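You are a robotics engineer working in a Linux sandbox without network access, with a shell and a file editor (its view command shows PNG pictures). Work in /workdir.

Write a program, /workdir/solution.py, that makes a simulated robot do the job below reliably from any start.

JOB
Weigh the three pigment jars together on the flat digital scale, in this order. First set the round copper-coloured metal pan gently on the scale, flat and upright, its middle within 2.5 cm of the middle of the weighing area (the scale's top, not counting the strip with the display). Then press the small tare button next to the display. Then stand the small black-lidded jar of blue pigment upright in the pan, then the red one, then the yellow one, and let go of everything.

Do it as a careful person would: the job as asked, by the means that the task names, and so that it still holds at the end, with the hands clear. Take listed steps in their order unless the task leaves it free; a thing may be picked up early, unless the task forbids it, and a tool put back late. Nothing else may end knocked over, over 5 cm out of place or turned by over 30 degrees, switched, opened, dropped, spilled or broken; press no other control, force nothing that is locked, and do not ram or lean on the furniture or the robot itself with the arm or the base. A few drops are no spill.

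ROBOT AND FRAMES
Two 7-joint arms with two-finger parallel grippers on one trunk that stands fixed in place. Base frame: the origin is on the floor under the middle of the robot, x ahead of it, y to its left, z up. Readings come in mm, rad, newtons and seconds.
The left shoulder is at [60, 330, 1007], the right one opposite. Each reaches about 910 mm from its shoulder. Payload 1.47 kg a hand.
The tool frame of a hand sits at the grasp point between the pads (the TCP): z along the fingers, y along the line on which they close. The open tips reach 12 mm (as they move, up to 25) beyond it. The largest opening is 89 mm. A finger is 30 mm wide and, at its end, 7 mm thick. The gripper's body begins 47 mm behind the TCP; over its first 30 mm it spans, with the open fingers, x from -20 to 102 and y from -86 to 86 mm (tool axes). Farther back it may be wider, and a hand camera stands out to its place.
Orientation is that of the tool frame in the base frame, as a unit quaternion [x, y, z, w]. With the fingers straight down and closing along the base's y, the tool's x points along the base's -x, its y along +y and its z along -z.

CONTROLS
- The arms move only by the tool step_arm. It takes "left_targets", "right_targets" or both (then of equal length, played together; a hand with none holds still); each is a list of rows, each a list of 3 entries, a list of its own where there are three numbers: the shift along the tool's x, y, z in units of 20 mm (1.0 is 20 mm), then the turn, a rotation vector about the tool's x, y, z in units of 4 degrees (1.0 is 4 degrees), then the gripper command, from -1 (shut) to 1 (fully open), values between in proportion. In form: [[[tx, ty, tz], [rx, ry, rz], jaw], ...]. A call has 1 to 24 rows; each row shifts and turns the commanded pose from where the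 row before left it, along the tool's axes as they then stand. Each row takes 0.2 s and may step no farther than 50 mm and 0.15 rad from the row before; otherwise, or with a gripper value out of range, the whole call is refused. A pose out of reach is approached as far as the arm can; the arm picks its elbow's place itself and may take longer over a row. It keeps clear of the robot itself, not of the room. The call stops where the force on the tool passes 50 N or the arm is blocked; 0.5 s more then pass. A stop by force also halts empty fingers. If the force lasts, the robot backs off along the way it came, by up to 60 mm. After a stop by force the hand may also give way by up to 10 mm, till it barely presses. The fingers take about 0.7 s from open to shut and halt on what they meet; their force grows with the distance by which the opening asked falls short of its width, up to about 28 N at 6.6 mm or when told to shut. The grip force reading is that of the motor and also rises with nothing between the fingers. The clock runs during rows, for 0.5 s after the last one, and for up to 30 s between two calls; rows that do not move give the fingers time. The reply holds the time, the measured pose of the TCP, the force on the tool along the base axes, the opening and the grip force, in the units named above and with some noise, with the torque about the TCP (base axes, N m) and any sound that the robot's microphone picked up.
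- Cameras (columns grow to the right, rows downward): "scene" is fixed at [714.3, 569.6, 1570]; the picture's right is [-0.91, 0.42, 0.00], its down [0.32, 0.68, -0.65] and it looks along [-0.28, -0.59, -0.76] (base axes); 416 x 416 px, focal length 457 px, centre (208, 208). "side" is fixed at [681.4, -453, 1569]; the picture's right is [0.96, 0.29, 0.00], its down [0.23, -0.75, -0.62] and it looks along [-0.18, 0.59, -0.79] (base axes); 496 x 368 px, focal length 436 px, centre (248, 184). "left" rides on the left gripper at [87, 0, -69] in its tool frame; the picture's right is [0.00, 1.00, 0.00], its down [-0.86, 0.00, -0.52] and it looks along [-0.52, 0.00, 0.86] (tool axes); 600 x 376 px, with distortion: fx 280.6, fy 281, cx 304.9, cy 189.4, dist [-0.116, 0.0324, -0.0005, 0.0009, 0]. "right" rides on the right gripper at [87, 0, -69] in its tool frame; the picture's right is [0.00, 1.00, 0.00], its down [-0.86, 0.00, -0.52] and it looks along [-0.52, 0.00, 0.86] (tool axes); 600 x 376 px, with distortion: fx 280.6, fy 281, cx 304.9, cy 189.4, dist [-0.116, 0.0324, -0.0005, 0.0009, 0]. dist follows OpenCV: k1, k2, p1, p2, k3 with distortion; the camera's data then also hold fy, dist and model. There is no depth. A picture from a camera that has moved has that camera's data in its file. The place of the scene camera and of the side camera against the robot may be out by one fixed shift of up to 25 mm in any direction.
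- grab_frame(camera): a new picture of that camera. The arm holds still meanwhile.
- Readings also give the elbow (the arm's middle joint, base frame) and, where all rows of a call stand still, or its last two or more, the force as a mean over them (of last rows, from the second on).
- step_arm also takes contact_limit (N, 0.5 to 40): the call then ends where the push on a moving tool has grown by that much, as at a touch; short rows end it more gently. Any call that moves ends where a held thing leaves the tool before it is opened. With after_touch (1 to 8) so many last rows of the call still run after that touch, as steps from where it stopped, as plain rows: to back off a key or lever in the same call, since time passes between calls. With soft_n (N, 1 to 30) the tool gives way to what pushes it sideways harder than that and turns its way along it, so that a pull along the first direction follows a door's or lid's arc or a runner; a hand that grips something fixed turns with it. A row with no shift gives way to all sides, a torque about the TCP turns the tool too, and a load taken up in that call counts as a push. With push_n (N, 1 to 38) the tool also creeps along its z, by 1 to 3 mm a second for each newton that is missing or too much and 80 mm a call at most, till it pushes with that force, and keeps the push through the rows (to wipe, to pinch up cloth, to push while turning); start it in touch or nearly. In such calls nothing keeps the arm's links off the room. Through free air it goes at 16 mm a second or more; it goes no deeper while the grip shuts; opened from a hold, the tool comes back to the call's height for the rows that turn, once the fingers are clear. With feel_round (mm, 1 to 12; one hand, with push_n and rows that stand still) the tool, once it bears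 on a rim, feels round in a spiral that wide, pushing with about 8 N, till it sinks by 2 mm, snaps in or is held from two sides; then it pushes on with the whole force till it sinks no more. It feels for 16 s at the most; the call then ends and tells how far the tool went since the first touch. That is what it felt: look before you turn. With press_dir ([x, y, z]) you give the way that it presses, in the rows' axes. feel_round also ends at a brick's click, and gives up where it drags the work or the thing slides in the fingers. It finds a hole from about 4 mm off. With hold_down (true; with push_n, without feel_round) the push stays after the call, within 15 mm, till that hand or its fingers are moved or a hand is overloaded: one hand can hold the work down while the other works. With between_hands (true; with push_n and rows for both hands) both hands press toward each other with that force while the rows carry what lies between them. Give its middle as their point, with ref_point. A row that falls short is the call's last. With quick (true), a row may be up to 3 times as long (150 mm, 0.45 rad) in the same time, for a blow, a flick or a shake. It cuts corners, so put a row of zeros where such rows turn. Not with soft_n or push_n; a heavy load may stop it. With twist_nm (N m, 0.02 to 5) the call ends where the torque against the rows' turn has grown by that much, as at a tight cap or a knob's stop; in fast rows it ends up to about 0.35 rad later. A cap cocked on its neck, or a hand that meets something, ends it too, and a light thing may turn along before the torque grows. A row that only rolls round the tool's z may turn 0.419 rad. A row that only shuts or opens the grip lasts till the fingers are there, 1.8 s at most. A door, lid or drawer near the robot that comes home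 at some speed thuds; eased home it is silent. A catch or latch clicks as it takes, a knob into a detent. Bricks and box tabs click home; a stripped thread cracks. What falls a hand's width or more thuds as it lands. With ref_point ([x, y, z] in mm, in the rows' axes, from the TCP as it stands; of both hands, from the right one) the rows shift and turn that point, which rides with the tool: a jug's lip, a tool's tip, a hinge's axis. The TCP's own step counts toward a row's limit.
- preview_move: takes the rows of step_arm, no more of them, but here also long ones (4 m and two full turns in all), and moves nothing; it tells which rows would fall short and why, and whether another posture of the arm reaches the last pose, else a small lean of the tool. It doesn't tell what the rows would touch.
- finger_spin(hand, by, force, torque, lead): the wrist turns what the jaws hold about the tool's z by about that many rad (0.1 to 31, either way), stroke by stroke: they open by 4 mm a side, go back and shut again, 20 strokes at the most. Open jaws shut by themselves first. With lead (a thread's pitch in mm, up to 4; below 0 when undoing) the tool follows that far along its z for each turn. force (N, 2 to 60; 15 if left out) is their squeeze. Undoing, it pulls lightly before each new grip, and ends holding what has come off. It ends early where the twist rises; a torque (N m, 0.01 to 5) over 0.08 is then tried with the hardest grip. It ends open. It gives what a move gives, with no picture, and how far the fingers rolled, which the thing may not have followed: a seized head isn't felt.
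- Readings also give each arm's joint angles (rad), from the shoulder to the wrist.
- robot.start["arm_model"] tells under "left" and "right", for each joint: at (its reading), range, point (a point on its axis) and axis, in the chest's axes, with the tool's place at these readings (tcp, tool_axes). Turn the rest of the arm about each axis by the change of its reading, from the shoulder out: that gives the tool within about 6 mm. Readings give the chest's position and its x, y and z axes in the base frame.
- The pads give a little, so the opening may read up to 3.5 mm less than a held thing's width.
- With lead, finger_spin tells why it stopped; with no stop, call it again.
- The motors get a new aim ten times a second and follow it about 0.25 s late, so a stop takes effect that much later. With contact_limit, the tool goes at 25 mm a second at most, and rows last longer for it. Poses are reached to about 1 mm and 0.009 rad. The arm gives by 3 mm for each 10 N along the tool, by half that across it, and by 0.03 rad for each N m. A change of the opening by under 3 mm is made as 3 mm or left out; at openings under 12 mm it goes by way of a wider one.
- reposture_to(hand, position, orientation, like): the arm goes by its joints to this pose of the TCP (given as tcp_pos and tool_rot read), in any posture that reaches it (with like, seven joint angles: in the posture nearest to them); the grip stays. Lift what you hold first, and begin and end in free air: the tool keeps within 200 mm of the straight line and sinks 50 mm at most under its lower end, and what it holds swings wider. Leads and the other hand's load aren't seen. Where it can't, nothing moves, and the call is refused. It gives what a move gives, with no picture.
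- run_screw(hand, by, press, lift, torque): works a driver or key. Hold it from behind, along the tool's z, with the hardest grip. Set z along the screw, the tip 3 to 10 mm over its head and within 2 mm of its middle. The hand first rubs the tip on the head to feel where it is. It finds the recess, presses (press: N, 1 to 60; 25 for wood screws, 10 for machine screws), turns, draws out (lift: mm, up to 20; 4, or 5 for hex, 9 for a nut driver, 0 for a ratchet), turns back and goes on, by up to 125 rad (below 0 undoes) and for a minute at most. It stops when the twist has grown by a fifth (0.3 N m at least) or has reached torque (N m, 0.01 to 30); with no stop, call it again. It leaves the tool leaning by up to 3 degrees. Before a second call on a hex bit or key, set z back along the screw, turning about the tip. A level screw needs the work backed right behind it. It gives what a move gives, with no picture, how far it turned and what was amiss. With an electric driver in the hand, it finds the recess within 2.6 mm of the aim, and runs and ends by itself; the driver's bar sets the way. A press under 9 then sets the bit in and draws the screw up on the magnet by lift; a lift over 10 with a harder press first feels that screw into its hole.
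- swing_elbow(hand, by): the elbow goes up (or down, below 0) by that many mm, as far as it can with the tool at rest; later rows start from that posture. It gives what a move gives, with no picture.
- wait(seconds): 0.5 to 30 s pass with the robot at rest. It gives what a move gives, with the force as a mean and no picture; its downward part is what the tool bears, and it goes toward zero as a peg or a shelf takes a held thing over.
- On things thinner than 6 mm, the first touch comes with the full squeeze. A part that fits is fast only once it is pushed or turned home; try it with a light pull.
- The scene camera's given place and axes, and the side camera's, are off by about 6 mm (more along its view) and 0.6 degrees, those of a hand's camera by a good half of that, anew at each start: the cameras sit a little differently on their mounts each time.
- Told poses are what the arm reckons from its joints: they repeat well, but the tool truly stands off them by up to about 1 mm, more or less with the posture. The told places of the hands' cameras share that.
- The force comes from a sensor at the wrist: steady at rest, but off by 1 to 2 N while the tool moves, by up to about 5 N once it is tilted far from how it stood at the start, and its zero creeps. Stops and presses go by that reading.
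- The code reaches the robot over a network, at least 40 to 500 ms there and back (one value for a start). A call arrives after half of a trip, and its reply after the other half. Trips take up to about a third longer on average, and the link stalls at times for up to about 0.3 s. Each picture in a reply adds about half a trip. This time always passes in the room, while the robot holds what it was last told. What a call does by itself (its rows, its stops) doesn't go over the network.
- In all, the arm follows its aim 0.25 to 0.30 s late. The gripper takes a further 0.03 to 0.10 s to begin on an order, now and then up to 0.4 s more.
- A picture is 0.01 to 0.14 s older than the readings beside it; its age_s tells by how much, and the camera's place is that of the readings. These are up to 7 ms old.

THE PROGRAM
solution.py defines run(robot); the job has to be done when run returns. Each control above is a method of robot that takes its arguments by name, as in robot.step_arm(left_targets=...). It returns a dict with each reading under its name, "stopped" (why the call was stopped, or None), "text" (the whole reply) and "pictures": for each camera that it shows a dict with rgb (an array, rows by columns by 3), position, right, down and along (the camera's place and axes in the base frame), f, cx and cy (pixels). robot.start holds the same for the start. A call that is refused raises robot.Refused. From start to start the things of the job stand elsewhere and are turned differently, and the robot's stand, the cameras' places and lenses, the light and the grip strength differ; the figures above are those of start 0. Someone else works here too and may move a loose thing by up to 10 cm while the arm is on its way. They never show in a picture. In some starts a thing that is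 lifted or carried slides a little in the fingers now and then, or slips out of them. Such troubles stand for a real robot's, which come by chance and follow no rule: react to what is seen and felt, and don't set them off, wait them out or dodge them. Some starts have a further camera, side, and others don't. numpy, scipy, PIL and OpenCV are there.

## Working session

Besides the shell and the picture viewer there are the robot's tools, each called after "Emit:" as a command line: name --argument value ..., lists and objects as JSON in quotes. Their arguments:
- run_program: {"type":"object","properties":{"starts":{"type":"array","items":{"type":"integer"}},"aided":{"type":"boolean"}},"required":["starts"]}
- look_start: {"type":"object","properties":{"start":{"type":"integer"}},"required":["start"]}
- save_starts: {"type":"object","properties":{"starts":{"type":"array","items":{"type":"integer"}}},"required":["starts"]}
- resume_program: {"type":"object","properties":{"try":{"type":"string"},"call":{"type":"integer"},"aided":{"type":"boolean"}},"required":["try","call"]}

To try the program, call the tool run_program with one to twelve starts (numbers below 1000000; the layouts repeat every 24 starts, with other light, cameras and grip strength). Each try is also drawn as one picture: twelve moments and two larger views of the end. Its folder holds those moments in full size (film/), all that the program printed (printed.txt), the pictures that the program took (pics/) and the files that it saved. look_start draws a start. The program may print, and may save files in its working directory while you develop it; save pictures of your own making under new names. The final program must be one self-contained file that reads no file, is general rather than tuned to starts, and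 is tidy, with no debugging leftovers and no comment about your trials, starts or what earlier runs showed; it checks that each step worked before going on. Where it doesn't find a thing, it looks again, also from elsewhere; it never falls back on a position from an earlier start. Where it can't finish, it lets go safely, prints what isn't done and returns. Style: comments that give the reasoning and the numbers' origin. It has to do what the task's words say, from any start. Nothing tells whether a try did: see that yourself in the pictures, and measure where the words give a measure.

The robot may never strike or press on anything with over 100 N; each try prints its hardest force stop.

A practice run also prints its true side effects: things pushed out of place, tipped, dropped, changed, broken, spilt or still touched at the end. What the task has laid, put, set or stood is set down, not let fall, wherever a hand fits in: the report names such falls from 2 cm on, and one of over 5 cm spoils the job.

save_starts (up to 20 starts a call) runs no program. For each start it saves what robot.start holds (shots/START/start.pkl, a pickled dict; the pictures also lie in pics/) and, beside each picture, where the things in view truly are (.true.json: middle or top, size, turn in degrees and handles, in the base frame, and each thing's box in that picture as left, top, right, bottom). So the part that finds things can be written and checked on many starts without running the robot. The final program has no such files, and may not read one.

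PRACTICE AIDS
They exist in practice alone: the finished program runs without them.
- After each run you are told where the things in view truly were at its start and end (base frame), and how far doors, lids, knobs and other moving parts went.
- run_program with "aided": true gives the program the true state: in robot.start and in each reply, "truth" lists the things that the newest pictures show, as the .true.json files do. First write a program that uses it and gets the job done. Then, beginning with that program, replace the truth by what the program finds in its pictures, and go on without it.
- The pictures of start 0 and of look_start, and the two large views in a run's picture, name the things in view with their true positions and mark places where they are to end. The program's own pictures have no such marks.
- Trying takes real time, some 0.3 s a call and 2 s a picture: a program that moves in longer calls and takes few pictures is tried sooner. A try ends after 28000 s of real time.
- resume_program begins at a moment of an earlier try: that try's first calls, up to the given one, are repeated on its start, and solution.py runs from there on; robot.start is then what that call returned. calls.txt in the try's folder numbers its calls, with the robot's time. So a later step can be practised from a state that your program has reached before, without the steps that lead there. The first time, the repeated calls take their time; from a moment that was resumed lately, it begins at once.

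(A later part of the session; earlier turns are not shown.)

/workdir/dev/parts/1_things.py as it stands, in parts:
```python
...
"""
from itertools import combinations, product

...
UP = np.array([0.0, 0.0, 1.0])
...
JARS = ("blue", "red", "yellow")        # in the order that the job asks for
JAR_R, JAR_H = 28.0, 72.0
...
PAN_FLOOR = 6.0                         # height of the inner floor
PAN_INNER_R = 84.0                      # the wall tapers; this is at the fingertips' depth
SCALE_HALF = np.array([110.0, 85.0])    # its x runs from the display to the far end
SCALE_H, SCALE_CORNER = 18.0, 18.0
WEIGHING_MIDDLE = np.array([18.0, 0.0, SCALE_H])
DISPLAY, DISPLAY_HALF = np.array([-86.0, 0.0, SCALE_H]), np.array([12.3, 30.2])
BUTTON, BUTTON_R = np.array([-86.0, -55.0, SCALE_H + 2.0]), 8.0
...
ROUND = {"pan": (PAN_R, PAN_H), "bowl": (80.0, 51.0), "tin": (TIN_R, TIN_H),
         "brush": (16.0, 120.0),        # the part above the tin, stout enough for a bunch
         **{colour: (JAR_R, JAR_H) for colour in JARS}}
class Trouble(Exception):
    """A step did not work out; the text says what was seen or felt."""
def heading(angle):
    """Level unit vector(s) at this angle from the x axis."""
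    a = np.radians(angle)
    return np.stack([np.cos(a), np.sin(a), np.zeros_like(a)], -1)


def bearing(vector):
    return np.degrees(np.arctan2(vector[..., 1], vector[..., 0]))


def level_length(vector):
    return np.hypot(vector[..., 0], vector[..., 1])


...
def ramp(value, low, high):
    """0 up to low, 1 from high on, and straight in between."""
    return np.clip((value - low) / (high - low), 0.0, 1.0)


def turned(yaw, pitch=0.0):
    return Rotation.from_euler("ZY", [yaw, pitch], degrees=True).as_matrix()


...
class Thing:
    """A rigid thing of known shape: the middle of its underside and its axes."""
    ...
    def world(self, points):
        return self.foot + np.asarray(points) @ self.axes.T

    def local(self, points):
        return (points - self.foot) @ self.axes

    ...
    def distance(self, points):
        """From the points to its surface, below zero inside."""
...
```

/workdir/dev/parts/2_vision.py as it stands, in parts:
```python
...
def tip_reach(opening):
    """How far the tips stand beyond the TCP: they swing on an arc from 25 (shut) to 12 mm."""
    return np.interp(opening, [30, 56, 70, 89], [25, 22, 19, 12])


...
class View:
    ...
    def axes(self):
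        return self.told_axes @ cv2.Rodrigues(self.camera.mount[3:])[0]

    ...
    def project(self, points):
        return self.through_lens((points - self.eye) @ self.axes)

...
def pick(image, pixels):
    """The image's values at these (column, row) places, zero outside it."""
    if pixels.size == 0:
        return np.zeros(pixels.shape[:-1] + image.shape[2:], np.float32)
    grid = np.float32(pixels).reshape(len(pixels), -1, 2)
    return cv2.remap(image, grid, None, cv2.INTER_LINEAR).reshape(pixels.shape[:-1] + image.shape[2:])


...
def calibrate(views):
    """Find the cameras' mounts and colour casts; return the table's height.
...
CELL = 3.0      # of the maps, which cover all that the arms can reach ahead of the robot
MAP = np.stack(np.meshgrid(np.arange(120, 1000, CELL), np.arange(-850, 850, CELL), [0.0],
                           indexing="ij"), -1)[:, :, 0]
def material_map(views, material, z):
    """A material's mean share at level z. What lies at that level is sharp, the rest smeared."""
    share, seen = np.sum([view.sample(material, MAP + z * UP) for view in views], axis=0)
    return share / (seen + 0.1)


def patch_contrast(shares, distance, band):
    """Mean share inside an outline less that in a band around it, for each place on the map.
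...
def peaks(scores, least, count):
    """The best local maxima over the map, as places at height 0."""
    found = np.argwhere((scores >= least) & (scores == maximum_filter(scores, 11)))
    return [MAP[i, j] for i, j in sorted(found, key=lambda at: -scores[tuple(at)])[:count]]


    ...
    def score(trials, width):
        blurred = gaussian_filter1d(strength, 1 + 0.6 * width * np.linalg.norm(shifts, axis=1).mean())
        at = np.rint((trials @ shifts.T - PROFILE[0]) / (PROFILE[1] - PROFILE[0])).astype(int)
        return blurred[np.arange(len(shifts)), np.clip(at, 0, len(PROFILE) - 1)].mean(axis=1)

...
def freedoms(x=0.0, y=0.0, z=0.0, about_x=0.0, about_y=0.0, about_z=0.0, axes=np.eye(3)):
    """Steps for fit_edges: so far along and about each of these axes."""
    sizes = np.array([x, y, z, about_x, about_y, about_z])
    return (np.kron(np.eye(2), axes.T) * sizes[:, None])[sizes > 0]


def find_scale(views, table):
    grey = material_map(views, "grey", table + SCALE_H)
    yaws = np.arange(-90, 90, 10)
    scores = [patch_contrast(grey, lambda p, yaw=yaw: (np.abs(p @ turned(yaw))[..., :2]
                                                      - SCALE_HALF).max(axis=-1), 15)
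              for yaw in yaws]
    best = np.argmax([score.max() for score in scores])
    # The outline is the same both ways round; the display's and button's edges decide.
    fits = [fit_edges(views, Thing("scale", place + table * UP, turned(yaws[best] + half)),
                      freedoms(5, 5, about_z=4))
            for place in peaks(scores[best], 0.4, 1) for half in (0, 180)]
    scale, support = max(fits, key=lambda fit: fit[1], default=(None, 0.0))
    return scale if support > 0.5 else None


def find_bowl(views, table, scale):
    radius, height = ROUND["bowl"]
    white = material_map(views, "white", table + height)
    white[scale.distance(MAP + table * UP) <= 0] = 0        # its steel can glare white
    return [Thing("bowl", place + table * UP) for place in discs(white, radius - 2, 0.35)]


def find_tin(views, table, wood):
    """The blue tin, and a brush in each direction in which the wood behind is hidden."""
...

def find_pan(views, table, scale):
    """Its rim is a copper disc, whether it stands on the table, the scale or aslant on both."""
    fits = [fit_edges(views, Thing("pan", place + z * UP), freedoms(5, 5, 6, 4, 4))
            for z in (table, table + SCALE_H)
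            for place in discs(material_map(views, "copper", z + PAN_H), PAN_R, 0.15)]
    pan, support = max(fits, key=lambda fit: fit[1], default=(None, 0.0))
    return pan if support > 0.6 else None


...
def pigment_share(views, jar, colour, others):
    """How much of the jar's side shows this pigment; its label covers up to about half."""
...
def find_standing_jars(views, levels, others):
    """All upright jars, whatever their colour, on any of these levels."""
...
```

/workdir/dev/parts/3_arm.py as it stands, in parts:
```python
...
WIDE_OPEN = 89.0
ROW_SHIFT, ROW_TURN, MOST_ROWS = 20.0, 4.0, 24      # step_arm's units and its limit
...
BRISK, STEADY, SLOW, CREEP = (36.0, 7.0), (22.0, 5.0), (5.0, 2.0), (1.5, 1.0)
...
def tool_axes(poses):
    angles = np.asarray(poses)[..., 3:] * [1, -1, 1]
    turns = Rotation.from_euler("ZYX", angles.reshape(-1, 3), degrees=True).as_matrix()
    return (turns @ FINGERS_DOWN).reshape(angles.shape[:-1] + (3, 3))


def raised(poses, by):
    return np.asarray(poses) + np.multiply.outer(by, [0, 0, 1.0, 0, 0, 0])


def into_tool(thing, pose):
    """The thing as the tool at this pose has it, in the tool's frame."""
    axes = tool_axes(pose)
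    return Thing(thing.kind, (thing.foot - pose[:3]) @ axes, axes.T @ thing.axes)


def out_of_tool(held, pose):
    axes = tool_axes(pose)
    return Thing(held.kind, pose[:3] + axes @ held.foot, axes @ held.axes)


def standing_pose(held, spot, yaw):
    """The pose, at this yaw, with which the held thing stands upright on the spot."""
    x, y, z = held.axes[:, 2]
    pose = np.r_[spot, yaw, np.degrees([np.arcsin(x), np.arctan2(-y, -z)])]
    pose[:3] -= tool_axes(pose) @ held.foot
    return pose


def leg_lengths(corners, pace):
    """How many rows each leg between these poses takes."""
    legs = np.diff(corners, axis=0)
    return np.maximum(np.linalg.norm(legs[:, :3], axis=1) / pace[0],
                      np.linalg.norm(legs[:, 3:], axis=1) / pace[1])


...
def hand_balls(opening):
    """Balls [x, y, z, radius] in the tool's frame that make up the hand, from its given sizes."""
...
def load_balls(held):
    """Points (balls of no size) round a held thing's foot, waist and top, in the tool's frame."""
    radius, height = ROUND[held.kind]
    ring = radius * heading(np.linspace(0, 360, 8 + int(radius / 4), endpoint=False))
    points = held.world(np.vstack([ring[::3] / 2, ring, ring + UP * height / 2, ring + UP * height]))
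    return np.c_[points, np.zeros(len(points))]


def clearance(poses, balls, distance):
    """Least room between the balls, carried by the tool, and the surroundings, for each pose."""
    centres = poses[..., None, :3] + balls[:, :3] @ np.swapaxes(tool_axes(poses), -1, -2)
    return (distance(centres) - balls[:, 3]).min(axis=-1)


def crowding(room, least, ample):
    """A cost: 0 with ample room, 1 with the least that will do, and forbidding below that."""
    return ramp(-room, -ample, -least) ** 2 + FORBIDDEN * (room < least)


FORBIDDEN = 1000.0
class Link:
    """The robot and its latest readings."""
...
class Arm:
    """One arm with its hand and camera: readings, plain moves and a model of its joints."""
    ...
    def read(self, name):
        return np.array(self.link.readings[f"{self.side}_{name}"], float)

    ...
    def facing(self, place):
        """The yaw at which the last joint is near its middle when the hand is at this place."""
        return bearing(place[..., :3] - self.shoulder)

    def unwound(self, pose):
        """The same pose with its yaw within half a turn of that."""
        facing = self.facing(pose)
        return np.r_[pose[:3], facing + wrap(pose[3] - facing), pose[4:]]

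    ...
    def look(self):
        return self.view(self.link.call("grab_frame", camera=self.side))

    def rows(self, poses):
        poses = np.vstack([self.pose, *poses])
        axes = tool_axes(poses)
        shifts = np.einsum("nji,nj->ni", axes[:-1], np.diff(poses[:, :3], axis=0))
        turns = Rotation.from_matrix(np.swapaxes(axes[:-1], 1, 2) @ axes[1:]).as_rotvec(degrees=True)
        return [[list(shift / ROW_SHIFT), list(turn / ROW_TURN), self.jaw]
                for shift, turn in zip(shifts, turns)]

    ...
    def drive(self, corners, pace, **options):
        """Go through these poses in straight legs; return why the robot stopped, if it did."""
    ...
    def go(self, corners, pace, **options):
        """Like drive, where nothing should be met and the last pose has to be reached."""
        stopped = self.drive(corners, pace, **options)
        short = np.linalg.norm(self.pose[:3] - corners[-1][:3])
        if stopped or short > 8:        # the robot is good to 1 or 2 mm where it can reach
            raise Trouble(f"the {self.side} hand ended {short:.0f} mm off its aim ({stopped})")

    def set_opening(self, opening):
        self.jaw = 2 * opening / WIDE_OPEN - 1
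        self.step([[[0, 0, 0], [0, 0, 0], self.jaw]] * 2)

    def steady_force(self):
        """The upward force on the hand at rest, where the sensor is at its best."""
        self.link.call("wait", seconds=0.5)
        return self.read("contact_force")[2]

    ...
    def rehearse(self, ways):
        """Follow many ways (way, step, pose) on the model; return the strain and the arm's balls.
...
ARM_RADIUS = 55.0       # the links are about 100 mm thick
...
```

View /workdir/dev/a.png

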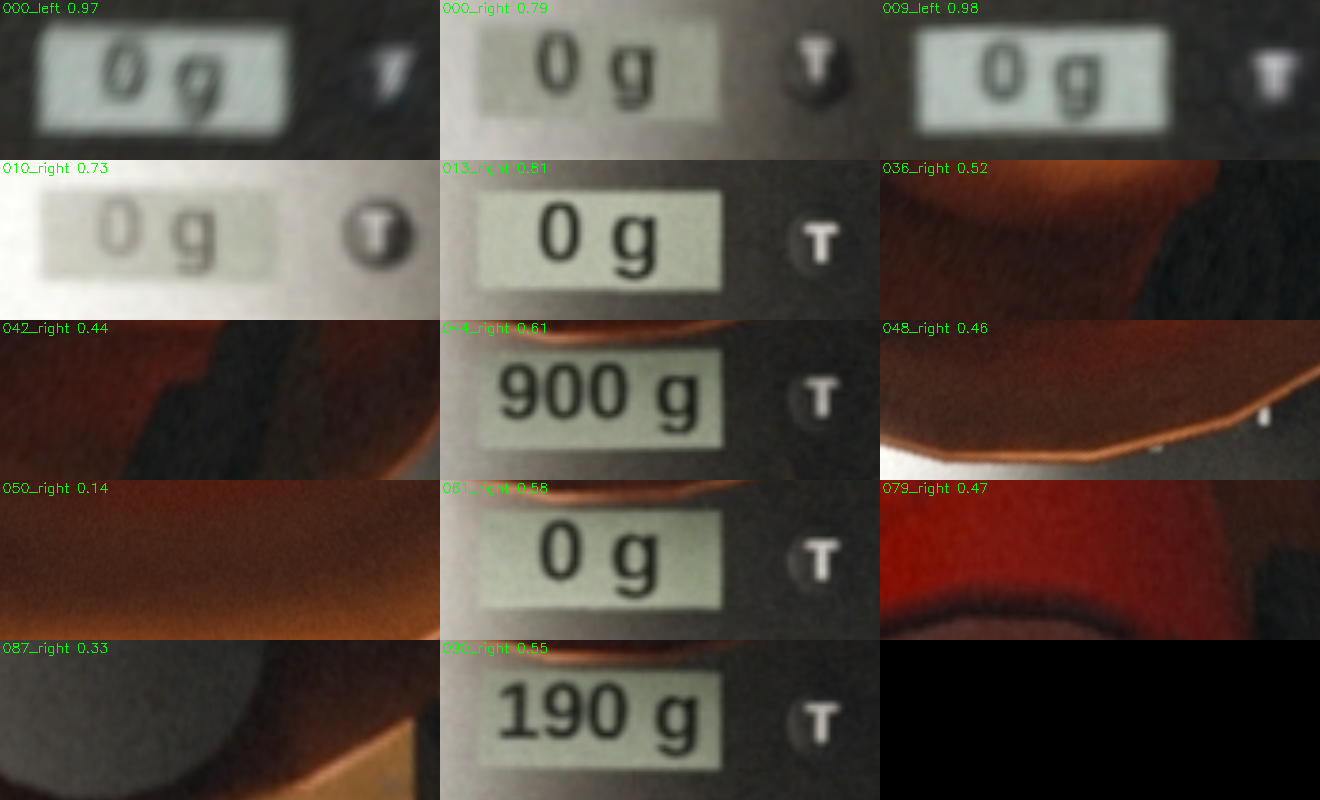

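```bash
cd /workdir/dev; python3 - <<'E'
import re
p='parts/2_vision.py'; s=open(p).read()
a=s.index('def find_scale'); b=s.index('def find_bowl')
s=s[:a]+'''def best_fit(fits, least):
    thing, support = max(fits, key=lambda fit: fit[1], default=(None, 0.0))
    return thing if support > least else None


def find_scale(views, table, pans, known):
    """A grey rectangle; with the pan on it, it is also sought under that, turned as last seen."""
    grey = material_map(views, "grey", table + SCALE_H)
    yaws = np.arange(-90, 90, 10)
    scores = [patch_contrast(grey, lambda p, yaw=yaw: (np.abs(p @ turned(yaw))[..., :2]
                                                      - SCALE_HALF).max(axis=-1), 15)
              for yaw in yaws]
    best = np.argmax([score.max() for score in scores])
    # The outline is the same both ways round; the display's and button's edges decide.
    guesses = [Thing("scale", place + table * UP, turned(yaws[best] + half))
               for place in peaks(scores[best], 0.4, 1) for half in (0, 180)]
    for scale, pan in product(known, pans):
        shift = (pan.foot - scale.world(WEIGHING_MIDDLE)) * [1, 1, 0]
        guesses += [scale, Thing("scale", scale.foot + shift, scale.axes)]
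    return best_fit([fit_edges(views, guess, freedoms(5, 5, about_z=4), pans) for guess in guesses], 0.5)


'''+s[b:]
s=s.replace('def find_pan(views, table, scale):','def find_pan(views, table):')
s=s.replace('''    pan, support = max(fits, key=lambda fit: fit[1], default=(None, 0.0))
    return pan if support > 0.6 else None
''','''    return best_fit(fits, 0.55)
''')
s=s.rstrip()+'''


def text_width(view, scale):
    """The width of the display's text, or None where it cannot be made out."""
    step = 0.5
    down, across = (np.arange(-half + 3, half - 3, step) for half in DISPLAY_HALF)
    points = np.stack(np.meshgrid(down, across, [0.0], indexing="ij"), -1)[:, :, 0]
    pixels = view.project(scale.world(DISPLAY + points))
    light = cv2.GaussianBlur(pick(view.rgb, pixels).mean(axis=2), (0, 0), 1) + 1
    paper = cv2.morphologyEx(light, cv2.MORPH_CLOSE, np.ones((21, 21)))    # wider than a digit
    ink = (1 - light / paper).max(axis=0)
    if pick(view.clear, pixels).min() < 0.99 or ink.max() < 0.15:
        return None
    return step * np.ptp(np.flatnonzero(ink > (ink.max() + ink.min()) / 2))

'''
open(p,'w').write(s)
p='parts/3_arm.py'; s=open(p).read()
s=s.replace('[[list(shift / ROW_SHIFT), list(turn / ROW_TURN), self.jaw]','[[(shift / ROW_SHIFT).tolist(), (turn / ROW_TURN).tolist(), self.jaw]')
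open(p,'w').write(s)
E
cat > parts/4_plan.py <<'E'
# ---------------------------------------------------------------------------------------
# The table as a whole, and plans for moving over it
# ---------------------------------------------------------------------------------------
FLAT = 6.0      # a lean that a fit may show of a thing that stands flat


class Bench:
    """What stands on the table, as last seen."""

    def __init__(self, table):
        self.table = table
        self.things = {}        # the scale, the pan and the jars, by name, unless in a hand
        self.clutter = []       # all else, which only has to be kept clear of
        self.wood = None        # a map of the bare table

    def __getitem__(self, kind):
        if kind not in self.things:
            raise Trouble(f"the {called(kind)} is not to be seen")
        return self.things[kind]

    def note(self, thing):
        if thing is not None:
            self.things[thing.kind] = thing

    def only(self, *kinds):
        return [thing for kind, thing in self.things.items() if kind in kinds]

    def all_but(self, *kinds):
        return self.clutter + [thing for kind, thing in self.things.items() if kind not in kinds]

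    def room(self, but=()):
        """A function that tells how far points are from the table and the things on it."""
        things = self.all_but(*but)
        return lambda points: np.min([points[..., 2] - self.table]
                                     + [thing.distance(points) for thing in things], axis=0)

    def over_pan(self, place):
        return any(level_length(place - pan.foot) < PAN_INNER_R for pan in self.only("pan"))

    def ground(self, place):
        """The height of the level surface under a place: the pan's floor, the scale or the table."""
        if self.over_pan(place):
            return self["pan"].foot[2] + PAN_FLOOR
        return self.table + SCALE_H * any(np.all(np.abs(scale.local(place)[:2]) < SCALE_HALF)
                                          for scale in self.only("scale"))

    def settled(self, thing):
        """A thing that is seen nearly flat on a surface stands exactly so."""
        ground = self.ground(thing.foot)
        if thing.lean < FLAT and abs(thing.foot[2] - ground) < 6:
            return Thing(thing.kind, [*thing.foot[:2], ground])
        return thing

    def take_stock(self, views):
        """Find everything afresh in the pictures of a survey."""
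        last_scale, last_jars = self.only("scale"), self.only(*JARS)
        self.things = {}
        self.wood = material_map(views, "wood", self.table)
        self.clutter = find_tin(views, self.table, self.wood)
        pan = find_pan(views, self.table)
        self.note(find_scale(views, self.table, [pan] if pan else [], last_scale))
        self.note(pan and self.settled(pan))
        self.clutter += find_bowl(views, self.table, self["scale"])
        screens = self.only("pan") + self.clutter[:1]
        for jar in find_standing_jars(views, [self.table, self.table + SCALE_H + 3], screens):
            shares = [pigment_share(views, jar, colour, screens) for colour in JARS]
            jar.kind = next((last.kind for last in last_jars if level_length(last.foot - jar.foot) < 10),
                            JARS[np.argmax(shares)])
            if jar.kind not in self.things:
                self.note(self.settled(jar))

    def free_spots(self, thing, wish):
        """Bare places on the table with room for the thing and a hand; wish(places) ranks them."""
        radius = ROUND[thing.kind][0]
        places = MAP + self.table * UP
        # Paint spots are blurred away; the table's edge and unknown things keep 60 mm off.
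        bare = cv2.distanceTransform(np.uint8(cv2.blur(self.wood, (13, 13)) > 0.45), cv2.DIST_L2, 5)
        costs = (crowding(bare * CELL - radius, 30, 70) + wish(places)
                 + crowding(self.room([thing.kind])(places + 2000 * UP * 0) * 0 + np.min(
                     [other.distance(places + 10 * UP) for other in self.all_but(thing.kind)], axis=0)
                     - radius, 30, 80))
        return [place + self.table * UP for place in peaks(-costs, -FORBIDDEN, 4)]


def called(kind):
    return f"{kind} jar" if kind in JARS else kind


HOVER = 65.0        # above a grasp: the open fingertips are then clear of the thing's top
LIFT = 22.0         # loads travel this low, so that one that slips out comes to no harm
JAR_GRIP = 50.0     # the pads then hold the glass, and stay above the pan's floor
# The pan is too wide for the hand, so its wall is pinched, with the fingers along its taper.
PINCH_R, PINCH_HEIGHT, PINCH_ROLL = 85.0, 42.0, 8.0
TILTS = (0.0, 10.0, 20.0, 30.0)
YAWS = np.arange(0.0, 360.0, 10.0)


def jaw_room(bench, kind, place):
    """The opening with which to come to a thing or leave it; in the pan, 7 mm a side must do."""
    return 40.0 if kind == "pan" else 2 * JAR_R + 14 if bench.over_pan(place) else WIDE_OPEN


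def grasps(thing):
    """Groups of grasp poses; those of a group all give the hand the same hold on the thing."""
    def all_round(offset, tilt, roll):
        return [np.r_[thing.world(turned(yaw) @ offset), yaw, tilt, roll] for yaw in YAWS]

    if thing.kind == "pan":
        return [all_round([0, -side * PINCH_R, PINCH_HEIGHT], 0, side * PINCH_ROLL) for side in (-1, 1)]
    return [all_round(JAR_GRIP * UP, tilt, 0) for tilt in TILTS]


def best_pose(bench, arm, poses, opening, but=(), yaw=None, extra=0.0):
    """The cost and index of the pose that is easiest to come down to, and that pose unwound.

    but names things that the hand is to touch; near yaw, the hand has least to turn."""
    poses = np.array([arm.unwound(pose) for pose in poses])
    descent = raised(poses[:, None], np.linspace(0, HOVER, 4))
    room = clearance(descent, hand_balls(opening), bench.room(but)).min(axis=1)
    costs = (extra + crowding(room, 2, 30) + 0.5 * (poses[:, 4] / TILTS[-1]) ** 2
             + np.abs(poses[:, 3] - (arm.facing(poses) if yaw is None else yaw)) / 400)
    hopeful = np.flatnonzero(costs < FORBIDDEN)
    if len(hopeful):
        ways = np.concatenate([np.linspace(arm.pose, descent[hopeful, -1], 10, axis=1),
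                               descent[hopeful, :1]], axis=1)
        strain, balls = arm.rehearse(ways)
        costs[hopeful] += strain[:, -2:].max(axis=1) + arm_crowding(bench, balls[:, -1])
    best = np.argmin(costs)
    return costs[best], best, poses[best]


def arm_crowding(bench, balls):
    """The elbow is foreseen to a few degrees only, hence the wide berth."""
    return crowding(bench.room()(balls).min(axis=-1) - ARM_RADIUS, 5, 60)


def best_landing(bench, arm, held, spots, yaw=None):
    """The cost, the spot and the pose for standing a held thing on one of the spots."""
    poses = [standing_pose(held, spot, turn) for spot in spots for turn in YAWS]
    cost, best, pose = best_pose(bench, arm, poses, jaw_room(bench, held.kind, spots[0]), [held.kind],
                                 yaw, np.repeat(0.15 * np.arange(len(spots)), len(YAWS)))
    return cost, spots[best // len(YAWS)], pose


Move = namedtuple("Move", "cost arm thing grasp spot")


def best_move(bench, arms, thing, spots):
    """The easiest way for one of the arms to take the thing to one of the spots."""
    moves = [Move(FORBIDDEN, None, thing, None, None)]
    for arm, group in product(arms if spots else [], grasps(thing)):
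        cost, spot, landing = best_landing(bench, arm, into_tool(thing, group[0]), spots)
        if cost < FORBIDDEN:
            more, _, grasp = best_pose(bench, arm, group, jaw_room(bench, thing.kind, thing.middle),
                                       [thing.kind], landing[3])
            moves.append(Move(cost + more, arm, thing, grasp, spot))
    return min(moves, key=lambda move: move.cost)


def best_way(bench, arm, goal, pace):
    """Poses that lead to the goal, or as near above it as leaves the hand and its load room.

    Straight and curved tracks are each raised over what is in their way. An empty hand likes
    them high; a load is kept low, and rather goes round a thing than over it."""
    start, room = arm.pose, bench.room()
    balls = np.vstack([hand_balls(arm.opening)] + ([load_balls(arm.held)] if arm.held else []))
    shares = np.linspace(0, 1, int(leg_lengths([start, goal], pace)[0]) + 3)
    bow = np.sin(np.pi * shares)
    aside = np.r_[np.cross(UP, goal[:3] - start[:3]), 0, 0, 0]
    lifts = np.r_[0:120:8, 120:300:30]
    ways = []
    for bulge in (0.0, -0.15, 0.15, -0.35, 0.35):
        track = start + np.outer(shares, goal - start) + np.outer(bulge * bow, aside)
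        blocked = clearance(raised(track[:, None], lifts[:-1]), balls, room) < LIFT - 6
        needed = maximum_filter((blocked * lifts[1:]).max(axis=1), 3)
        ways += [raised(track, np.maximum(needed, arch * bow)) for arch in (0, 70, 160)]
    ways = np.array(ways)
    strain, links = arm.rehearse(ways)
    costs = ((strain + arm_crowding(bench, links))[:, 1:].mean(axis=1)
             + np.linalg.norm(np.diff(ways[..., :3], axis=1), axis=2).sum(axis=1) / 1000)
    if arm.held:
        costs += (ways[..., 2] - start[2]).mean(axis=1) / 100
    else:
        costs += crowding(clearance(ways, balls, room), 0, 120).mean(axis=1)
    if costs.min() > FORBIDDEN / len(shares) / 2:
        raise Trouble(f"the {arm.side} arm has no free way")
    return ways[np.argmin(costs)]

E
python3 - <<'E'
p='/workdir/dev/parts/4_plan.py'; s=open(p).read()
a=s.index('        costs = (crowding(bare * CELL'); b=s.index('        return [place + self.table * UP for place in peaks(-costs')
s=s[:a]+'''        apart = np.min([other.distance(places) for other in self.all_but(thing.kind)], axis=0)
        costs = crowding(bare * CELL - radius, 15, 60) + crowding(apart - radius, 25, 80) + wish(places)
'''+s[b:]
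s=s.replace("# Paint spots are blurred away; the table's edge and unknown things keep 60 mm off.","# Paint spots are blurred away; what is left is the table's edge and things of any kind.")
open(p,'w').write(s)
p='/workdir/dev/parts/1_things.py'; s=open(p).read()
s=s.replace("from itertools import","from collections import namedtuple\nfrom itertools import")
open(p,'w').write(s)
E
cat > parts/5_job.py <<'E'
# ---------------------------------------------------------------------------------------
# The job
# ---------------------------------------------------------------------------------------
# Poses of the left hand (mirrored for the right) from which its camera covers the table.
# They are above shoulder height, clear of all that stands there, and differ in yaw, tilt
# and height as the calibration needs. The first is where an idle hand waits.
STATIONS = np.array([[430, 470, 1150, 70, 10, 0], [480, 230, 1140, 80, 20, 0],
                     [400, 200, 1150, 0, 30, 0], [680, 170, 1120, 0, 30, 0],
                     [600, 150, 1090, 0, 0, 0]], float)
CENTRED = 15.0      # of the 25 mm that the job allows; the rest is for errors of measurement
JAR_RING = 41.0     # three jars this far from the pan's middle leave 15 mm between them
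TRIES = 7           # for each step


class Job:
    def __init__(self, robot):
        link = Link(robot)
        self.arms = [Arm(link, side) for side in ("left", "right")]
        self.views = [arm.view(robot.start) for arm in self.arms]
        self.bench = None
        self.surveys = 0
        self.fresh = False      # whether the bench can be trusted as it was last seen
        self.tared = False
        self.stood = {}         # where the pan and each jar were seen after they were set down

    # --- Looking ---

    def station(self, arm, number):
        """Later surveys look from other places, past whatever hid a thing before."""
        pose = STATIONS[number].copy()
        if number and self.surveys:
            x, y, _ = heading(137.5 * self.surveys)     # the golden angle never repeats
            pose += [35 * x, 60 * y, 0, 20 * x, 0, 0]
        return pose * [1, arm.outward, 1, arm.outward, 1, 1]

    def travel(self, arm, goal):
        pace = STEADY if arm.held else BRISK
        if self.fresh or arm.held:
            arm.go(best_way(self.bench, arm, goal, pace), pace)
        else:
            arm.go([self.aloft(arm), goal], pace)

    def aloft(self, arm):
        """Straight above the hand at the stations' height; a stretched arm has to draw in for it."""
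        pose = arm.pose
        pose[2] = max(pose[2], STATIONS[:, 2].min())
        inward = np.r_[-heading(arm.facing(pose)), 0, 0, 0]
        poses = pose + np.outer(np.arange(0, 121, 20), inward)
        strain, _ = arm.rehearse(np.linspace(arm.pose, poses, 5, axis=1))
        return poses[np.argmax(strain[:, -1] < FORBIDDEN)]

    def park(self, but=None):
        for arm in self.arms:
            if arm is not but and np.linalg.norm(arm.pose - self.station(arm, 0)) > 20:
                self.travel(arm, self.station(arm, 0))

    def survey(self):
        self.park()
        views, self.views = self.views, []
        for arm in self.arms:
            for number in (4, 3, 2, 1, 0):
                arm.go([self.station(arm, number)], BRISK)
                views.append(arm.look())
        self.surveys += 1
        self.bench = self.bench or Bench(calibrate(views))
        self.bench.take_stock(views)
        self.fresh = True

    def confirm(self, view, thing, limit, also=()):
        """The thing where this picture shows it, which has to be within limit of where it was."""
        others = self.bench.all_but(thing.kind, "scale") + list(also)
        seen, support = fit_edges([view], thing, freedoms(4, 4), others)
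        if support < 0.45 or np.linalg.norm(seen.foot - thing.foot) > limit:
            raise Trouble(f"the {called(thing.kind)} is not where it was expected")
        self.bench.note(seen)
        return seen

    # --- Handling ---

    def take(self, arm, thing, grasp):
        """Grip a thing and lift it; it is looked at from above and again between the fingers."""
        self.park(but=arm)
        arm.set_opening(jaw_room(self.bench, thing.kind, thing.middle))
        self.travel(arm, raised(grasp, HOVER))
        seen = self.confirm(arm.look(), thing, 10)
        grasp = grasp + np.r_[seen.foot - thing.foot, 0, 0, 0]
        arm.go([raised(grasp, HOVER), grasp], SLOW, contact_limit=8)
        seen = self.confirm(arm.look(), seen, 7)
        unloaded = arm.steady_force()
        arm.set_opening(0)
        if not grips(arm, thing.kind):
            raise Trouble(f"the fingers shut to {arm.opening:.0f} mm on the {called(thing.kind)}")
        arm.held = into_tool(seen, arm.pose)
        del self.bench.things[thing.kind]
        self.stood.pop(thing.kind, None)
        arm.go([raised(arm.pose, LIFT)], SLOW)
        if unloaded - arm.steady_force() < 0.9 or not grips(arm, thing.kind):   # a jar weighs 1.9 N
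            raise Trouble(f"the {called(thing.kind)} did not come up with the hand")
        self.check_hold(arm)

    def check_hold(self, arm):
        """See how the load sits in the fingers now; return the picture."""
        view, pose = arm.look(), arm.pose
        if not grips(arm, arm.held.kind):
            raise Trouble(f"the {called(arm.held.kind)} has slipped out")
        load, (x, y, z) = out_of_tool(arm.held, pose), tool_axes(pose).T
        # Between the pads it can slide and swivel; the pan can also sag about the pinch.
        turns = [4 * y] + [3 * x] * (load.kind == "pan")
        steps = ([np.r_[3 * way, 0, 0, 0] for way in (x, z)]
                 + [np.r_[np.cross(np.radians(turn), load.middle - pose[:3]), turn] for turn in turns])
        seen, support = fit_edges([view], load, np.array(steps))
        if support > 0.45:
            arm.held = into_tool(seen, pose)
        return view

    def put(self, arm, spot, base=None):
        """Stand the load on the spot; base names the thing that the spot belongs to."""
        cost, _, landing = best_landing(self.bench, arm, arm.held, [spot], arm.pose[3])
        if cost >= FORBIDDEN:
            raise Trouble(f"the {called(arm.held.kind)} cannot be set down as it is held")
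        self.travel(arm, raised(landing, LIFT))
        view = self.check_hold(arm)
        if base:
            before = self.bench[base]
            spot = spot + self.confirm(view, before, 8, [out_of_tool(arm.held, arm.pose)]).foot - before.foot
        kind, landing = arm.held.kind, standing_pose(arm.held, spot, landing[3])
        arm.go([raised(landing, arm.pose[2] - landing[2])], SLOW)
        touch = 9.0 if kind == "pan" else 4.0
        touched = (arm.drive([raised(landing, 10)], SLOW, contact_limit=touch)
                   or arm.drive([raised(landing, -12)], CREEP, contact_limit=touch))
        if not grips(arm, kind):
            raise Trouble(f"the {called(kind)} has slipped out")
        if not touched or arm.pose[2] - landing[2] > 18:
            raise Trouble(f"the {called(kind)} did not meet the ground where it should")
        self.release(arm, jaw_room(self.bench, kind, spot))
        self.stood[kind] = self.confirm(arm.look(), Thing(kind, spot), 12)

    def release(self, arm, opening):
        arm.set_opening(opening)
        arm.held = None
        arm.go([raised(arm.pose, HOVER)], (10.0, 2.0))

    def carry_out(self, move, base=None):
        if move.cost >= FORBIDDEN:
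            raise Trouble(f"no hand can take the {called(move.thing.kind)} where it has to go")
        self.take(move.arm, move.thing, move.grasp)
        self.put(move.arm, move.spot, base)

    def bring(self, kind, spots, base):
        """Take a thing to one of the spots; what is out of one arm's reach, the other brings nearer."""
        thing = self.bench[kind]
        move = best_move(self.bench, self.arms, thing, spots)
        if move.cost > 3:
            near = min(self.arms, key=lambda arm: level_length(spots[0] - arm.shoulder))
            stops = self.bench.free_spots(thing, lambda places: level_length(places - thing.foot) / 400
                                          + 2 * ramp(level_length(places - near.shoulder), 620, 780))
            relay = best_move(self.bench, self.arms, thing, stops)
            if relay.cost + 2 < move.cost:
                self.carry_out(relay)
                move = best_move(self.bench, self.arms, self.bench[kind], spots)
        self.carry_out(move, base)

    def let_go(self):
        """After a mishap: set down whatever is still held, and open the hands."""
        for arm in self.arms:
            if arm.held and grips(arm, arm.held.kind):
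                load = out_of_tool(arm.held, arm.pose)
                spots = self.bench.free_spots(load, lambda places: level_length(places - load.foot) / 200
                                              + 2 * ramp(level_length(places - arm.shoulder), 620, 780))
                self.put(arm, best_landing(self.bench, arm, arm.held, spots)[1])
            arm.held = None
            if arm.jaw < 0:
                arm.set_opening(max(arm.opening + 14, 40))

    # --- The steps ---

    def unmoved(self, kind):
        """Whether a thing stands as it was set down."""
        return (kind in self.stood and self.bench[kind].lean < FLAT
                and np.linalg.norm(self.bench[kind].foot - self.stood[kind].foot) < 10)

    def pan_is_set(self):
        off = self.bench["pan"].foot - self.bench["scale"].world(WEIGHING_MIDDLE)
        return self.unmoved("pan") and np.linalg.norm(off) < CENTRED

    def set_pan(self):
        self.bring("pan", [self.bench["scale"].world(WEIGHING_MIDDLE)], "scale")

    def tare(self):
        scale, pan = self.bench["scale"], self.bench["pan"]
        arm = min(self.arms, key=lambda arm: level_length(scale.world(BUTTON) - arm.shoulder))
        self.park(but=arm)
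        self.read_display(arm)
        button = self.bench["scale"].world(BUTTON)
        aim = button + 5 * heading(bearing(button - pan.foot)) + tip_reach(0) * UP
        cost, _, press = best_pose(self.bench, arm, [np.r_[aim, yaw, 0, 0] for yaw in YAWS], 0, ["scale"])
        if cost >= FORBIDDEN:
            raise Trouble("the hand has no room at the tare button")
        arm.set_opening(0)
        self.travel(arm, raised(press, HOVER))
        arm.go([raised(press, 8)], SLOW, contact_limit=8)
        arm.drive([raised(press, -8)], CREEP, contact_limit=6)
        arm.go([raised(press, HOVER + 10)], (10.0, 2.0))
        self.tared = self.read_display(arm) < 36
        if not self.tared:
            raise Trouble("the display does not read 0 g")

    def read_display(self, arm):
        """Look at the scale from close by; return the width of the display's text."""
        arm.set_opening(WIDE_OPEN)
        for aside in (0, -70, 70):
            scale = self.bench["scale"]
            self.travel(arm, arm.unwound(np.r_[scale.world(DISPLAY + [-80, aside, 160]),
                                               bearing(scale.axes[:, 0]), 35, 0]))
            view = arm.look()
            self.confirm(view, self.bench["pan"], 8)
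            width = text_width(view, self.confirm(view, scale, 8))
            if width:
                return width
        raise Trouble("the display cannot be read")

    def jar_is_stood(self, colour):
        return self.unmoved(colour) and self.bench.over_pan(self.bench[colour].foot)

    def stand_jar(self, colour):
        middle = self.bench["pan"].foot + PAN_FLOOR * UP
        near, far = sorted(self.arms, key=lambda arm: level_length(middle - arm.shoulder))
        inside = [jar.foot for jar in self.bench.only(*JARS)
                  if jar.kind != colour and self.bench.over_pan(jar.foot)]
        first = (bearing(heading(3 * bearing(np.array(inside) - middle)).sum(axis=0)) / 3 if inside
                 else near.facing(middle))
        spots = [spot for spot in middle + JAR_RING * heading(first + np.array([0, 120, 240]))
                 if all(level_length(spot - foot) > 2 * JAR_R + 3 for foot in inside)]
        self.bring(colour, sorted(spots, key=lambda spot: -level_length(spot - far.shoulder)), "pan")

    def steps(self):
        yield "setting the pan on the scale", self.pan_is_set, self.set_pan
        yield "taring the scale", lambda: self.tared, self.tare
        for colour in JARS:
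            yield (f"standing the {colour} jar in the pan",
                   partial(self.jar_is_stood, colour), partial(self.stand_jar, colour))

    def work(self):
        steps = list(self.steps())
        tries, due = [0] * len(steps), 0
        while due < len(steps) and tries[due] < TRIES:
            try:
                if not self.fresh:
                    self.let_go()
                    self.survey()
                for due, (_, is_done, do) in enumerate(steps):
                    if not is_done():
                        tries[due] += 1
                        do()
                        break
                else:
                    due = len(steps)
            except Trouble as trouble:
                print(f"While {steps[due][0]}: {trouble}.")
                tries[due] += not self.fresh or 0.5
                self.fresh = False
        self.let_go()
        self.park()
        return [name for name, _, _ in steps[due:]]


def run(robot):
    undone = Job(robot).work()
    print("Not done: " + "; ".join(undone) + "." if undone else "Done.")
E
sed -i 's/^from itertools import/from functools import partial\nfrom itertools import/' parts/1_things.py
cat > tail.py <<'E'


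# ===== development log (not part of the final program) =====
import time as _time, pickle as _pickle, traceback as _tb
np.set_printoptions(suppress=True, precision=1, linewidth=200)
_S = {"truth": {}, "n": 0, "f": None, "t0": _time.process_time()}
def _log(*a):
    if _S["f"] is None: _S["f"] = open("log.txt", "w")
    print(*a, file=_S["f"], flush=True)
def _true(thing):
    name = {"pan": "warmer pan", "scale": "kitchen scale", "tin": "brush tin", "bowl": "mixing bowl"}.get(thing.kind, "pigment jar")
    c = _S["truth"].get(name)
    if not c or thing.kind == "brush": return ""
    c = min(c, key=lambda t: np.linalg.norm(np.array(t["centre"]) - thing.middle))
    return f"err {thing.middle - np.array(c['centre'])} " + str({k: v for k, v in c.items() if k not in ("name", "centre", "box", "size", "turn", "turn_deg", "handles")} or "")
_call = Link.call
def _logged_call(self, control, **a):
    r = _call(self, control, **a); _S["n"] += 1
    T = {}
    for t in r.get("truth") or []:
        if "centre" in t: T.setdefault(t["name"], []).append(t)
    if control == "grab_frame":
        _S["truth"].update(T); _log(f"  #{_S['n']} look {a['camera']}"); return r
    side = _S["side"] = next((k[:-8] for k in a if k.endswith("_targets")), a.get("hand", _S.get("side", "right")))
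    g = lambda k: np.array(r[f"{side}_{k}"])
    arm = [x for x in _S["job"].arms if x.side == side][0]
    extra = [l for l in r["text"].splitlines() if "sound" in l.lower()]
    _log(f"  #{_S['n']} t{r['t']:.0f} {control[:4]} {side[0]} n{len(a.get(side + '_targets', []))} {a.get('contact_limit', '')} {arm.pose} F{g('contact_force')} gap {g('finger_gap')} elb {g('elbow')[2]:.0f} q6 {g('joint angles')[5]:.2f}", r["stopped"] or "", *extra)
    return r
Link.call = _logged_call
_fit = fit_edges
def fit_edges(views, thing, steps, others=()):
    seen, support = _fit(views, thing, steps, others)
    if len(views) <= 2:
        _log(f" FIT {thing.kind} n{len(steps)} #{_S['n']} sup {support:.2f} at {seen.foot} shift {seen.middle - thing.middle} lean {seen.lean:.1f}", _true(seen))
    return seen, support
_tw = text_width
def text_width(view, scale):
    w = _tw(view, scale); _log(" TEXT", w); return w
_bm = best_move
def best_move(*a, **k):
    m = _bm(*a, **k); _log(f" MOVE {m.thing.kind} cost {m.cost:.2f} {m.arm and m.arm.side} grasp {m.grasp} spot {m.spot}"); return m
_ts = Bench.take_stock
def _take_stock(self, views, *a):
    try: _ts(self, views, *a)
    finally:
        _log(f" STOCK #{_S['n']} table {self.table:.1f} brushes {sum(t.kind == 'brush' for t in self.clutter)}")
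        for t in self.all_but():
            if t.kind != "brush": _log(f"   {t.kind} {t.foot} lean {t.lean:.0f}", _true(t))
        _pickle.dump({"table": self.table, **{x.side: (x.camera.mount, x.camera.gain) for x in _S["job"].arms}}, open("cal.pkl", "wb"))
Bench.take_stock = _take_stock
def _trouble(self, *a):
    Exception.__init__(self, *a); _log(" TROUBLE", *a)
Trouble.__init__ = _trouble
_init = Job.__init__
def _job_init(self, robot):
    _S["job"] = self; _init(self, robot)
Job.__init__ = _job_init
_run = run
def run(robot):
    try: _run(robot)
    except Exception:
        _log(_tb.format_exc()); raise
    finally: _log(f"cpu {_time.process_time() - _S['t0']:.0f}")
E
cat > build.py <<'E'
import sys,glob
s='\n\n\n'.join(open(f).read().strip('\n') for f in sorted(glob.glob('/workdir/dev/parts/*.py')))+'\n'
open('/workdir/dev/sol.py','w').write(s)
if 'final' not in sys.argv: s+=open('/workdir/dev/tail.py').read()
for x in sys.argv[1:]:
    if x.endswith('.py'): s+=open(x).read()
open('/workdir/solution.py','w').write(s)
compile(s,'solution.py','exec'); print(len(s.splitlines()),'lines')
E
python3 build.py
cat > t4.py <<'E'
# offline planning test on all layouts with true places
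import sys,time; sys.path.insert(0,'/workdir/dev')
from common import *
from sol import *
np.set_printoptions(suppress=True,precision=0,linewidth=200)
class R: pass
for s in map(int,sys.argv[1:]):
    r=R(); r.start=load(s); J=Job(r); T=things(s); B=J.bench=Bench(780.); t=time.time()
    f=lambda k:[*T[k][:2],780]
    B.note(Thing('scale',T['area']-WEIGHING_MIDDLE))
    for k in('pan',)+JARS: B.note(Thing(k,f(k)))
    tin=Thing('tin',f('tin')); B.clutter=[tin,Thing('bowl',f('bowl'))]+[Thing('brush',tin.world(39*heading(y)+125*UP),turned(y,30)) for y in(-80.,-70.,-60.)]
    B.wood=np.float32((MAP[...,0]>T['area'][0]-480)&(MAP[...,0]<T['area'][0]+170)&(MAP[...,1]<T['area'][1]+455))
    def co(m,base=None):
        l=best_landing(B,m.arm,into_tool(m.thing,m.grasp),[m.spot],m.grasp[3])
        print(f' {m.thing.kind}{"" if base else "(relay)"} {m.arm.side[0]} {m.cost:.1f} y{m.grasp[3]:.0f}>{l[2][3]:.0f} t{m.grasp[4]:.0f}',end=' |')
        B.note(Thing(m.thing.kind,m.spot))
    J.carry_out=co; print(s,end='')
    J.set_pan()
    for c in JARS: J.stand_jar(c)
    print(round(time.time()-t))
E
python3 t4.py $(seq 0 23)
```

```text
1373 lines
0 pan r 0.5 y0>-10 t0 | blue l 1.6 y-60>-40 t20 | red r 1.1 y60>80 t10 | yellow(relay) l 0.7 y-100>-100 t10 |Traceback (most recent call last):
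  File "/workdir/dev/t4.py", line 20, in <module>
    for c in JARS: J.stand_jar(c)
                   ~~~~~~~~~~~^^^
  File "/workdir/dev/sol.py", line 1274, in stand_jar
    self.bring(colour, sorted(spots, key=lambda spot: -level_length(spot - far.shoulder)), "pan")
    ~~~~~~~~~~^^^^^^^^^^^^^^^^^^^^^^^^^^^^^^^^^^^^^^^^^^^^^^^^^^^^^^^^^^^^^^^^^^^^^^^^^^^^^^^^^^^
  File "/workdir/dev/sol.py", line 1201, in bring
    self.carry_out(move, base)
    ~~~~~~~~~~~~~~^^^^^^^^^^^^
  File "/workdir/dev/t4.py", line 15, in co
    l=best_landing(B,m.arm,into_tool(m.thing,m.grasp),[m.spot],m.grasp[3])
                           ~~~~~~~~~^^^^^^^^^^^^^^^^^
  File "/workdir/dev/sol.py", line 628, in into_tool
    axes = tool_axes(pose)
  File "/workdir/dev/sol.py", line 617, in tool_axes
    angles = np.asarray(poses)[..., 3:] * [1, -1, 1]
             ~~~~~~~~~~~~~~~~~^^^^^^^^^
IndexError: too many indices for array: array is 0-dimensional, but 1 were indexed
```

```bash
cd /workdir/dev; wc -l parts/* sol.py tail.py; sed -i 's/^    def co(m,base=None):/    def co(m,base=None):\n        if m.arm is None: print(" NONE",m.thing.kind,end=""); return/' t4.py; python3 t4.py $(seq 0 23)
```

```text
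   183 parts/1_things.py
   419 parts/2_vision.py
   250 parts/3_arm.py
   186 parts/4_plan.py
   269 parts/5_job.py
  1309 sol.py
    64 tail.py
  2680 total
0 pan r 0.5 y0>-10 t0 | blue l 1.6 y-60>-40 t20 | red r 1.1 y60>80 t10 | yellow(relay) l 0.7 y-100>-100 t10 | NONE yellow2
1 pan r 0.5 y-10>10 t0 | blue r 0.8 y90>10 t10 | red r 1.1 y40>70 t10 | yellow l 1.3 y-70>-50 t20 |1
2 pan r 0.4 y10>10 t0 | blue r 1.1 y60>20 t20 | red l 1.2 y-40>-40 t20 | yellow r 1.4 y140>80 t20 |1
3 pan r 0.5 y30>10 t0 | blue r 0.9 y90>90 t10 | red l 0.7 y-30>-30 t0 | yellow r 1.1 y10>30 t20 |2
4 pan r 0.5 y40>10 t0 | blue r 0.7 y80>10 t10 | red r 0.5 y70>70 t0 | yellow l 2.2 y-50>-50 t30 |2
5 pan r 0.5 y30>-0 t0 | blue r 1.9 y60>20 t30 | red l 3.4 y-50>-40 t30 | yellow(relay) l 0.5 y-10>-10 t0 | NONE yellow3
6 pan r 0.5 y40>10 t0 | blue r 0.9 y-120>10 t10 | red l 1.5 y-60>-50 t20 | yellow r 1.5 y80>70 t10 |1
7 pan r 0.4 y0>-0 t0 | blue l 0.8 y-90>-90 t0 | red l 0.9 y30>30 t0 | yellow l 1.3 y120>-30 t10 |2
8 pan r 0.5 y50>10 t0 | blue l 1.0 y-60>-40 t10 | red l 2.4 y-100>-0 t30 | yellow r 2.6 y90>80 t30 |1
9 pan r 0.6 y70>10 t0 | blue r 0.7 y30>30 t10 | red l 0.8 y-30>-30 t10 | yellow r 1.4 y70>80 t20 |2
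10 pan r 0.5 y-10>0 t0 | blue r 1.5 y80>10 t20 | red(relay) l 0.7 y-70>-100 t20 | red r 1.1 y70>70 t0 | yellow r 0.6 y-50>-50 t0 |2
11 pan r 0.5 y20>10 t0 | blue r 0.7 y10>10 t0 | red l 1.9 y-70>-50 t20 | yellow r 2.3 y60>70 t30 |1
12 pan r 0.5 y-0>-10 t0 | blue r 1.1 y90>70 t10 | red l 2.8 y-80>-40 t30 | yellow r 1.3 y50>20 t20 |1
13 pan r 0.5 y30>10 t0 | blue r 0.9 y100>90 t10 | red l 0.6 y-30>-30 t0 | yellow r 1.0 y20>30 t10 |1
14 pan r 1.2 y60>-80 t0 | blue r 1.5 y90>80 t10 | red l 2.0 y-80>-40 t20 | yellow(relay) l 1.3 y-120>-140 t20 | NONE yellow2
15 pan r 0.5 y-20>10 t0 | blue r 0.8 y90>10 t10 | red r 0.6 y70>70 t0 | yellow l 1.2 y-60>-50 t20 |1
16 pan r 0.5 y20>-0 t0 | blue r 1.2 y100>80 t10 | red r 1.0 y-40>-40 t10 | yellow(relay) l 0.3 y0>0 t0 | NONE yellow2
17 pan r 0.4 y10>10 t0 | blue l 1.4 y-60>-40 t20 | red r 0.8 y120>20 t10 | yellow(relay) l 0.7 y-30>60 t10 | yellow r 0.7 y80>80 t0 |3
18 pan l 0.5 y-30>-0 t0 | blue r 1.7 y20>30 t20 | red l 0.6 y-30>-30 t0 | yellow l 1.3 y-90>-90 t20 |1
19 pan r 0.5 y30>0 t0 | blue l 1.3 y-60>-40 t20 | red r 1.0 y110>80 t10 | yellow(relay) l 1.0 y-60>60 t20 | yellow r 1.1 y70>20 t20 |2
20 pan r 0.5 y40>10 t0 | blue r 0.5 y10>20 t10 | red r 0.8 y90>80 t10 | yellow l 0.6 y-40>-40 t10 |2
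21 pan r 0.4 y0>-0 t0 | blue r 1.3 y60>20 t20 | red l 3.3 y-40>-40 t30 | yellow(relay) l 0.4 y-10>-10 t10 | NONE yellow3
22 pan r 0.4 y-10>-10 t0 | blue r 1.1 y110>-0 t10 | red r 0.6 y80>60 t0 | yellow r 1.2 y-110>-60 t0 |1
23 pan r 0.5 y-10>0 t0 | blue r 0.5 y-20>10 t0 | red r 2.1 y30>70 t30 | yellow r 2.0 y60>-50 t20 |1
```

```bash
cd /workdir/dev; python3 - <<'E'
p='parts/5_job.py'; s=open(p).read()
s=s.replace("+ 2 * ramp(level_length(places - near.shoulder), 620, 780))","+ near.stretch(places))")
s=s.replace("+ 2 * ramp(level_length(places - arm.shoulder), 620, 780))","+ arm.stretch(places))")
s=s.replace("move.cost > 3:","move.cost > 2.5:").replace("relay.cost + 2 <","relay.cost + 1.5 <")
open(p,'w').write(s)
p='parts/3_arm.py'; s=open(p).read()
s=s.replace('''    def unwound(self, pose):''','''    def stretch(self, places):
        """A rough cost for working at these places: with the fingers down, the arm reaches 720 mm."""
        return crowding(720 - level_length(places - self.shoulder), 0, 100)

    def unwound(self, pose):''')
open(p,'w').write(s)
E
python3 build.py; python3 t4.py 0 5 8 10 12 14 16 17 19 21
```

```text
1377 lines
0 pan r 0.5 y0>-10 t0 | blue l 1.6 y-60>-40 t20 | red r 1.1 y60>80 t10 | yellow(relay) l 2.1 y-90>70 t20 | yellow r 2.0 y70>20 t20 |2
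5 pan r 0.5 y30>-0 t0 | blue r 1.9 y60>20 t30 | red l 3.4 y-50>-40 t30 | yellow(relay) l 1.0 y-110>-140 t20 | yellow r 1.4 y110>80 t20 |3
8 pan r 0.5 y50>10 t0 | blue l 1.0 y-60>-40 t10 | red l 2.4 y-100>-0 t30 | yellow r 2.6 y90>80 t30 |2
10 pan r 0.5 y-10>0 t0 | blue r 1.5 y80>10 t20 | red(relay) l 0.6 y-40>-120 t10 | red r 1.1 y70>70 t0 | yellow r 0.6 y-50>-50 t0 |2
12 pan r 0.5 y-0>-10 t0 | blue r 1.1 y90>70 t10 | red l 2.8 y-80>-40 t30 | yellow r 1.3 y50>20 t20 |2
14 pan r 1.2 y60>-80 t0 | blue r 1.5 y90>80 t10 | red l 2.0 y-80>-40 t20 | yellow(relay) l 1.1 y-120>-130 t20 | NONE yellow2
16 pan r 0.5 y20>-0 t0 | blue r 1.2 y100>80 t10 | red r 1.0 y-40>-40 t10 | yellow(relay) l 0.6 y80>80 t10 | yellow r 1.2 y80>20 t20 |2
17 pan r 0.4 y10>10 t0 | blue l 1.4 y-60>-40 t20 | red r 0.8 y120>20 t10 | yellow(relay) l 0.6 y-30>-100 t10 | yellow r 0.6 y80>80 t0 |2
19 pan r 0.5 y30>0 t0 | blue l 1.3 y-60>-40 t20 | red r 1.0 y110>80 t10 | yellow(relay) l 1.0 y-10>80 t10 | yellow r 1.1 y70>20 t20 |2
21 pan r 0.4 y0>-0 t0 | blue r 1.3 y60>20 t20 | red l 3.3 y-40>-40 t30 | yellow(relay) l 0.6 y30>90 t10 | yellow r 0.8 y90>80 t10 |3
```

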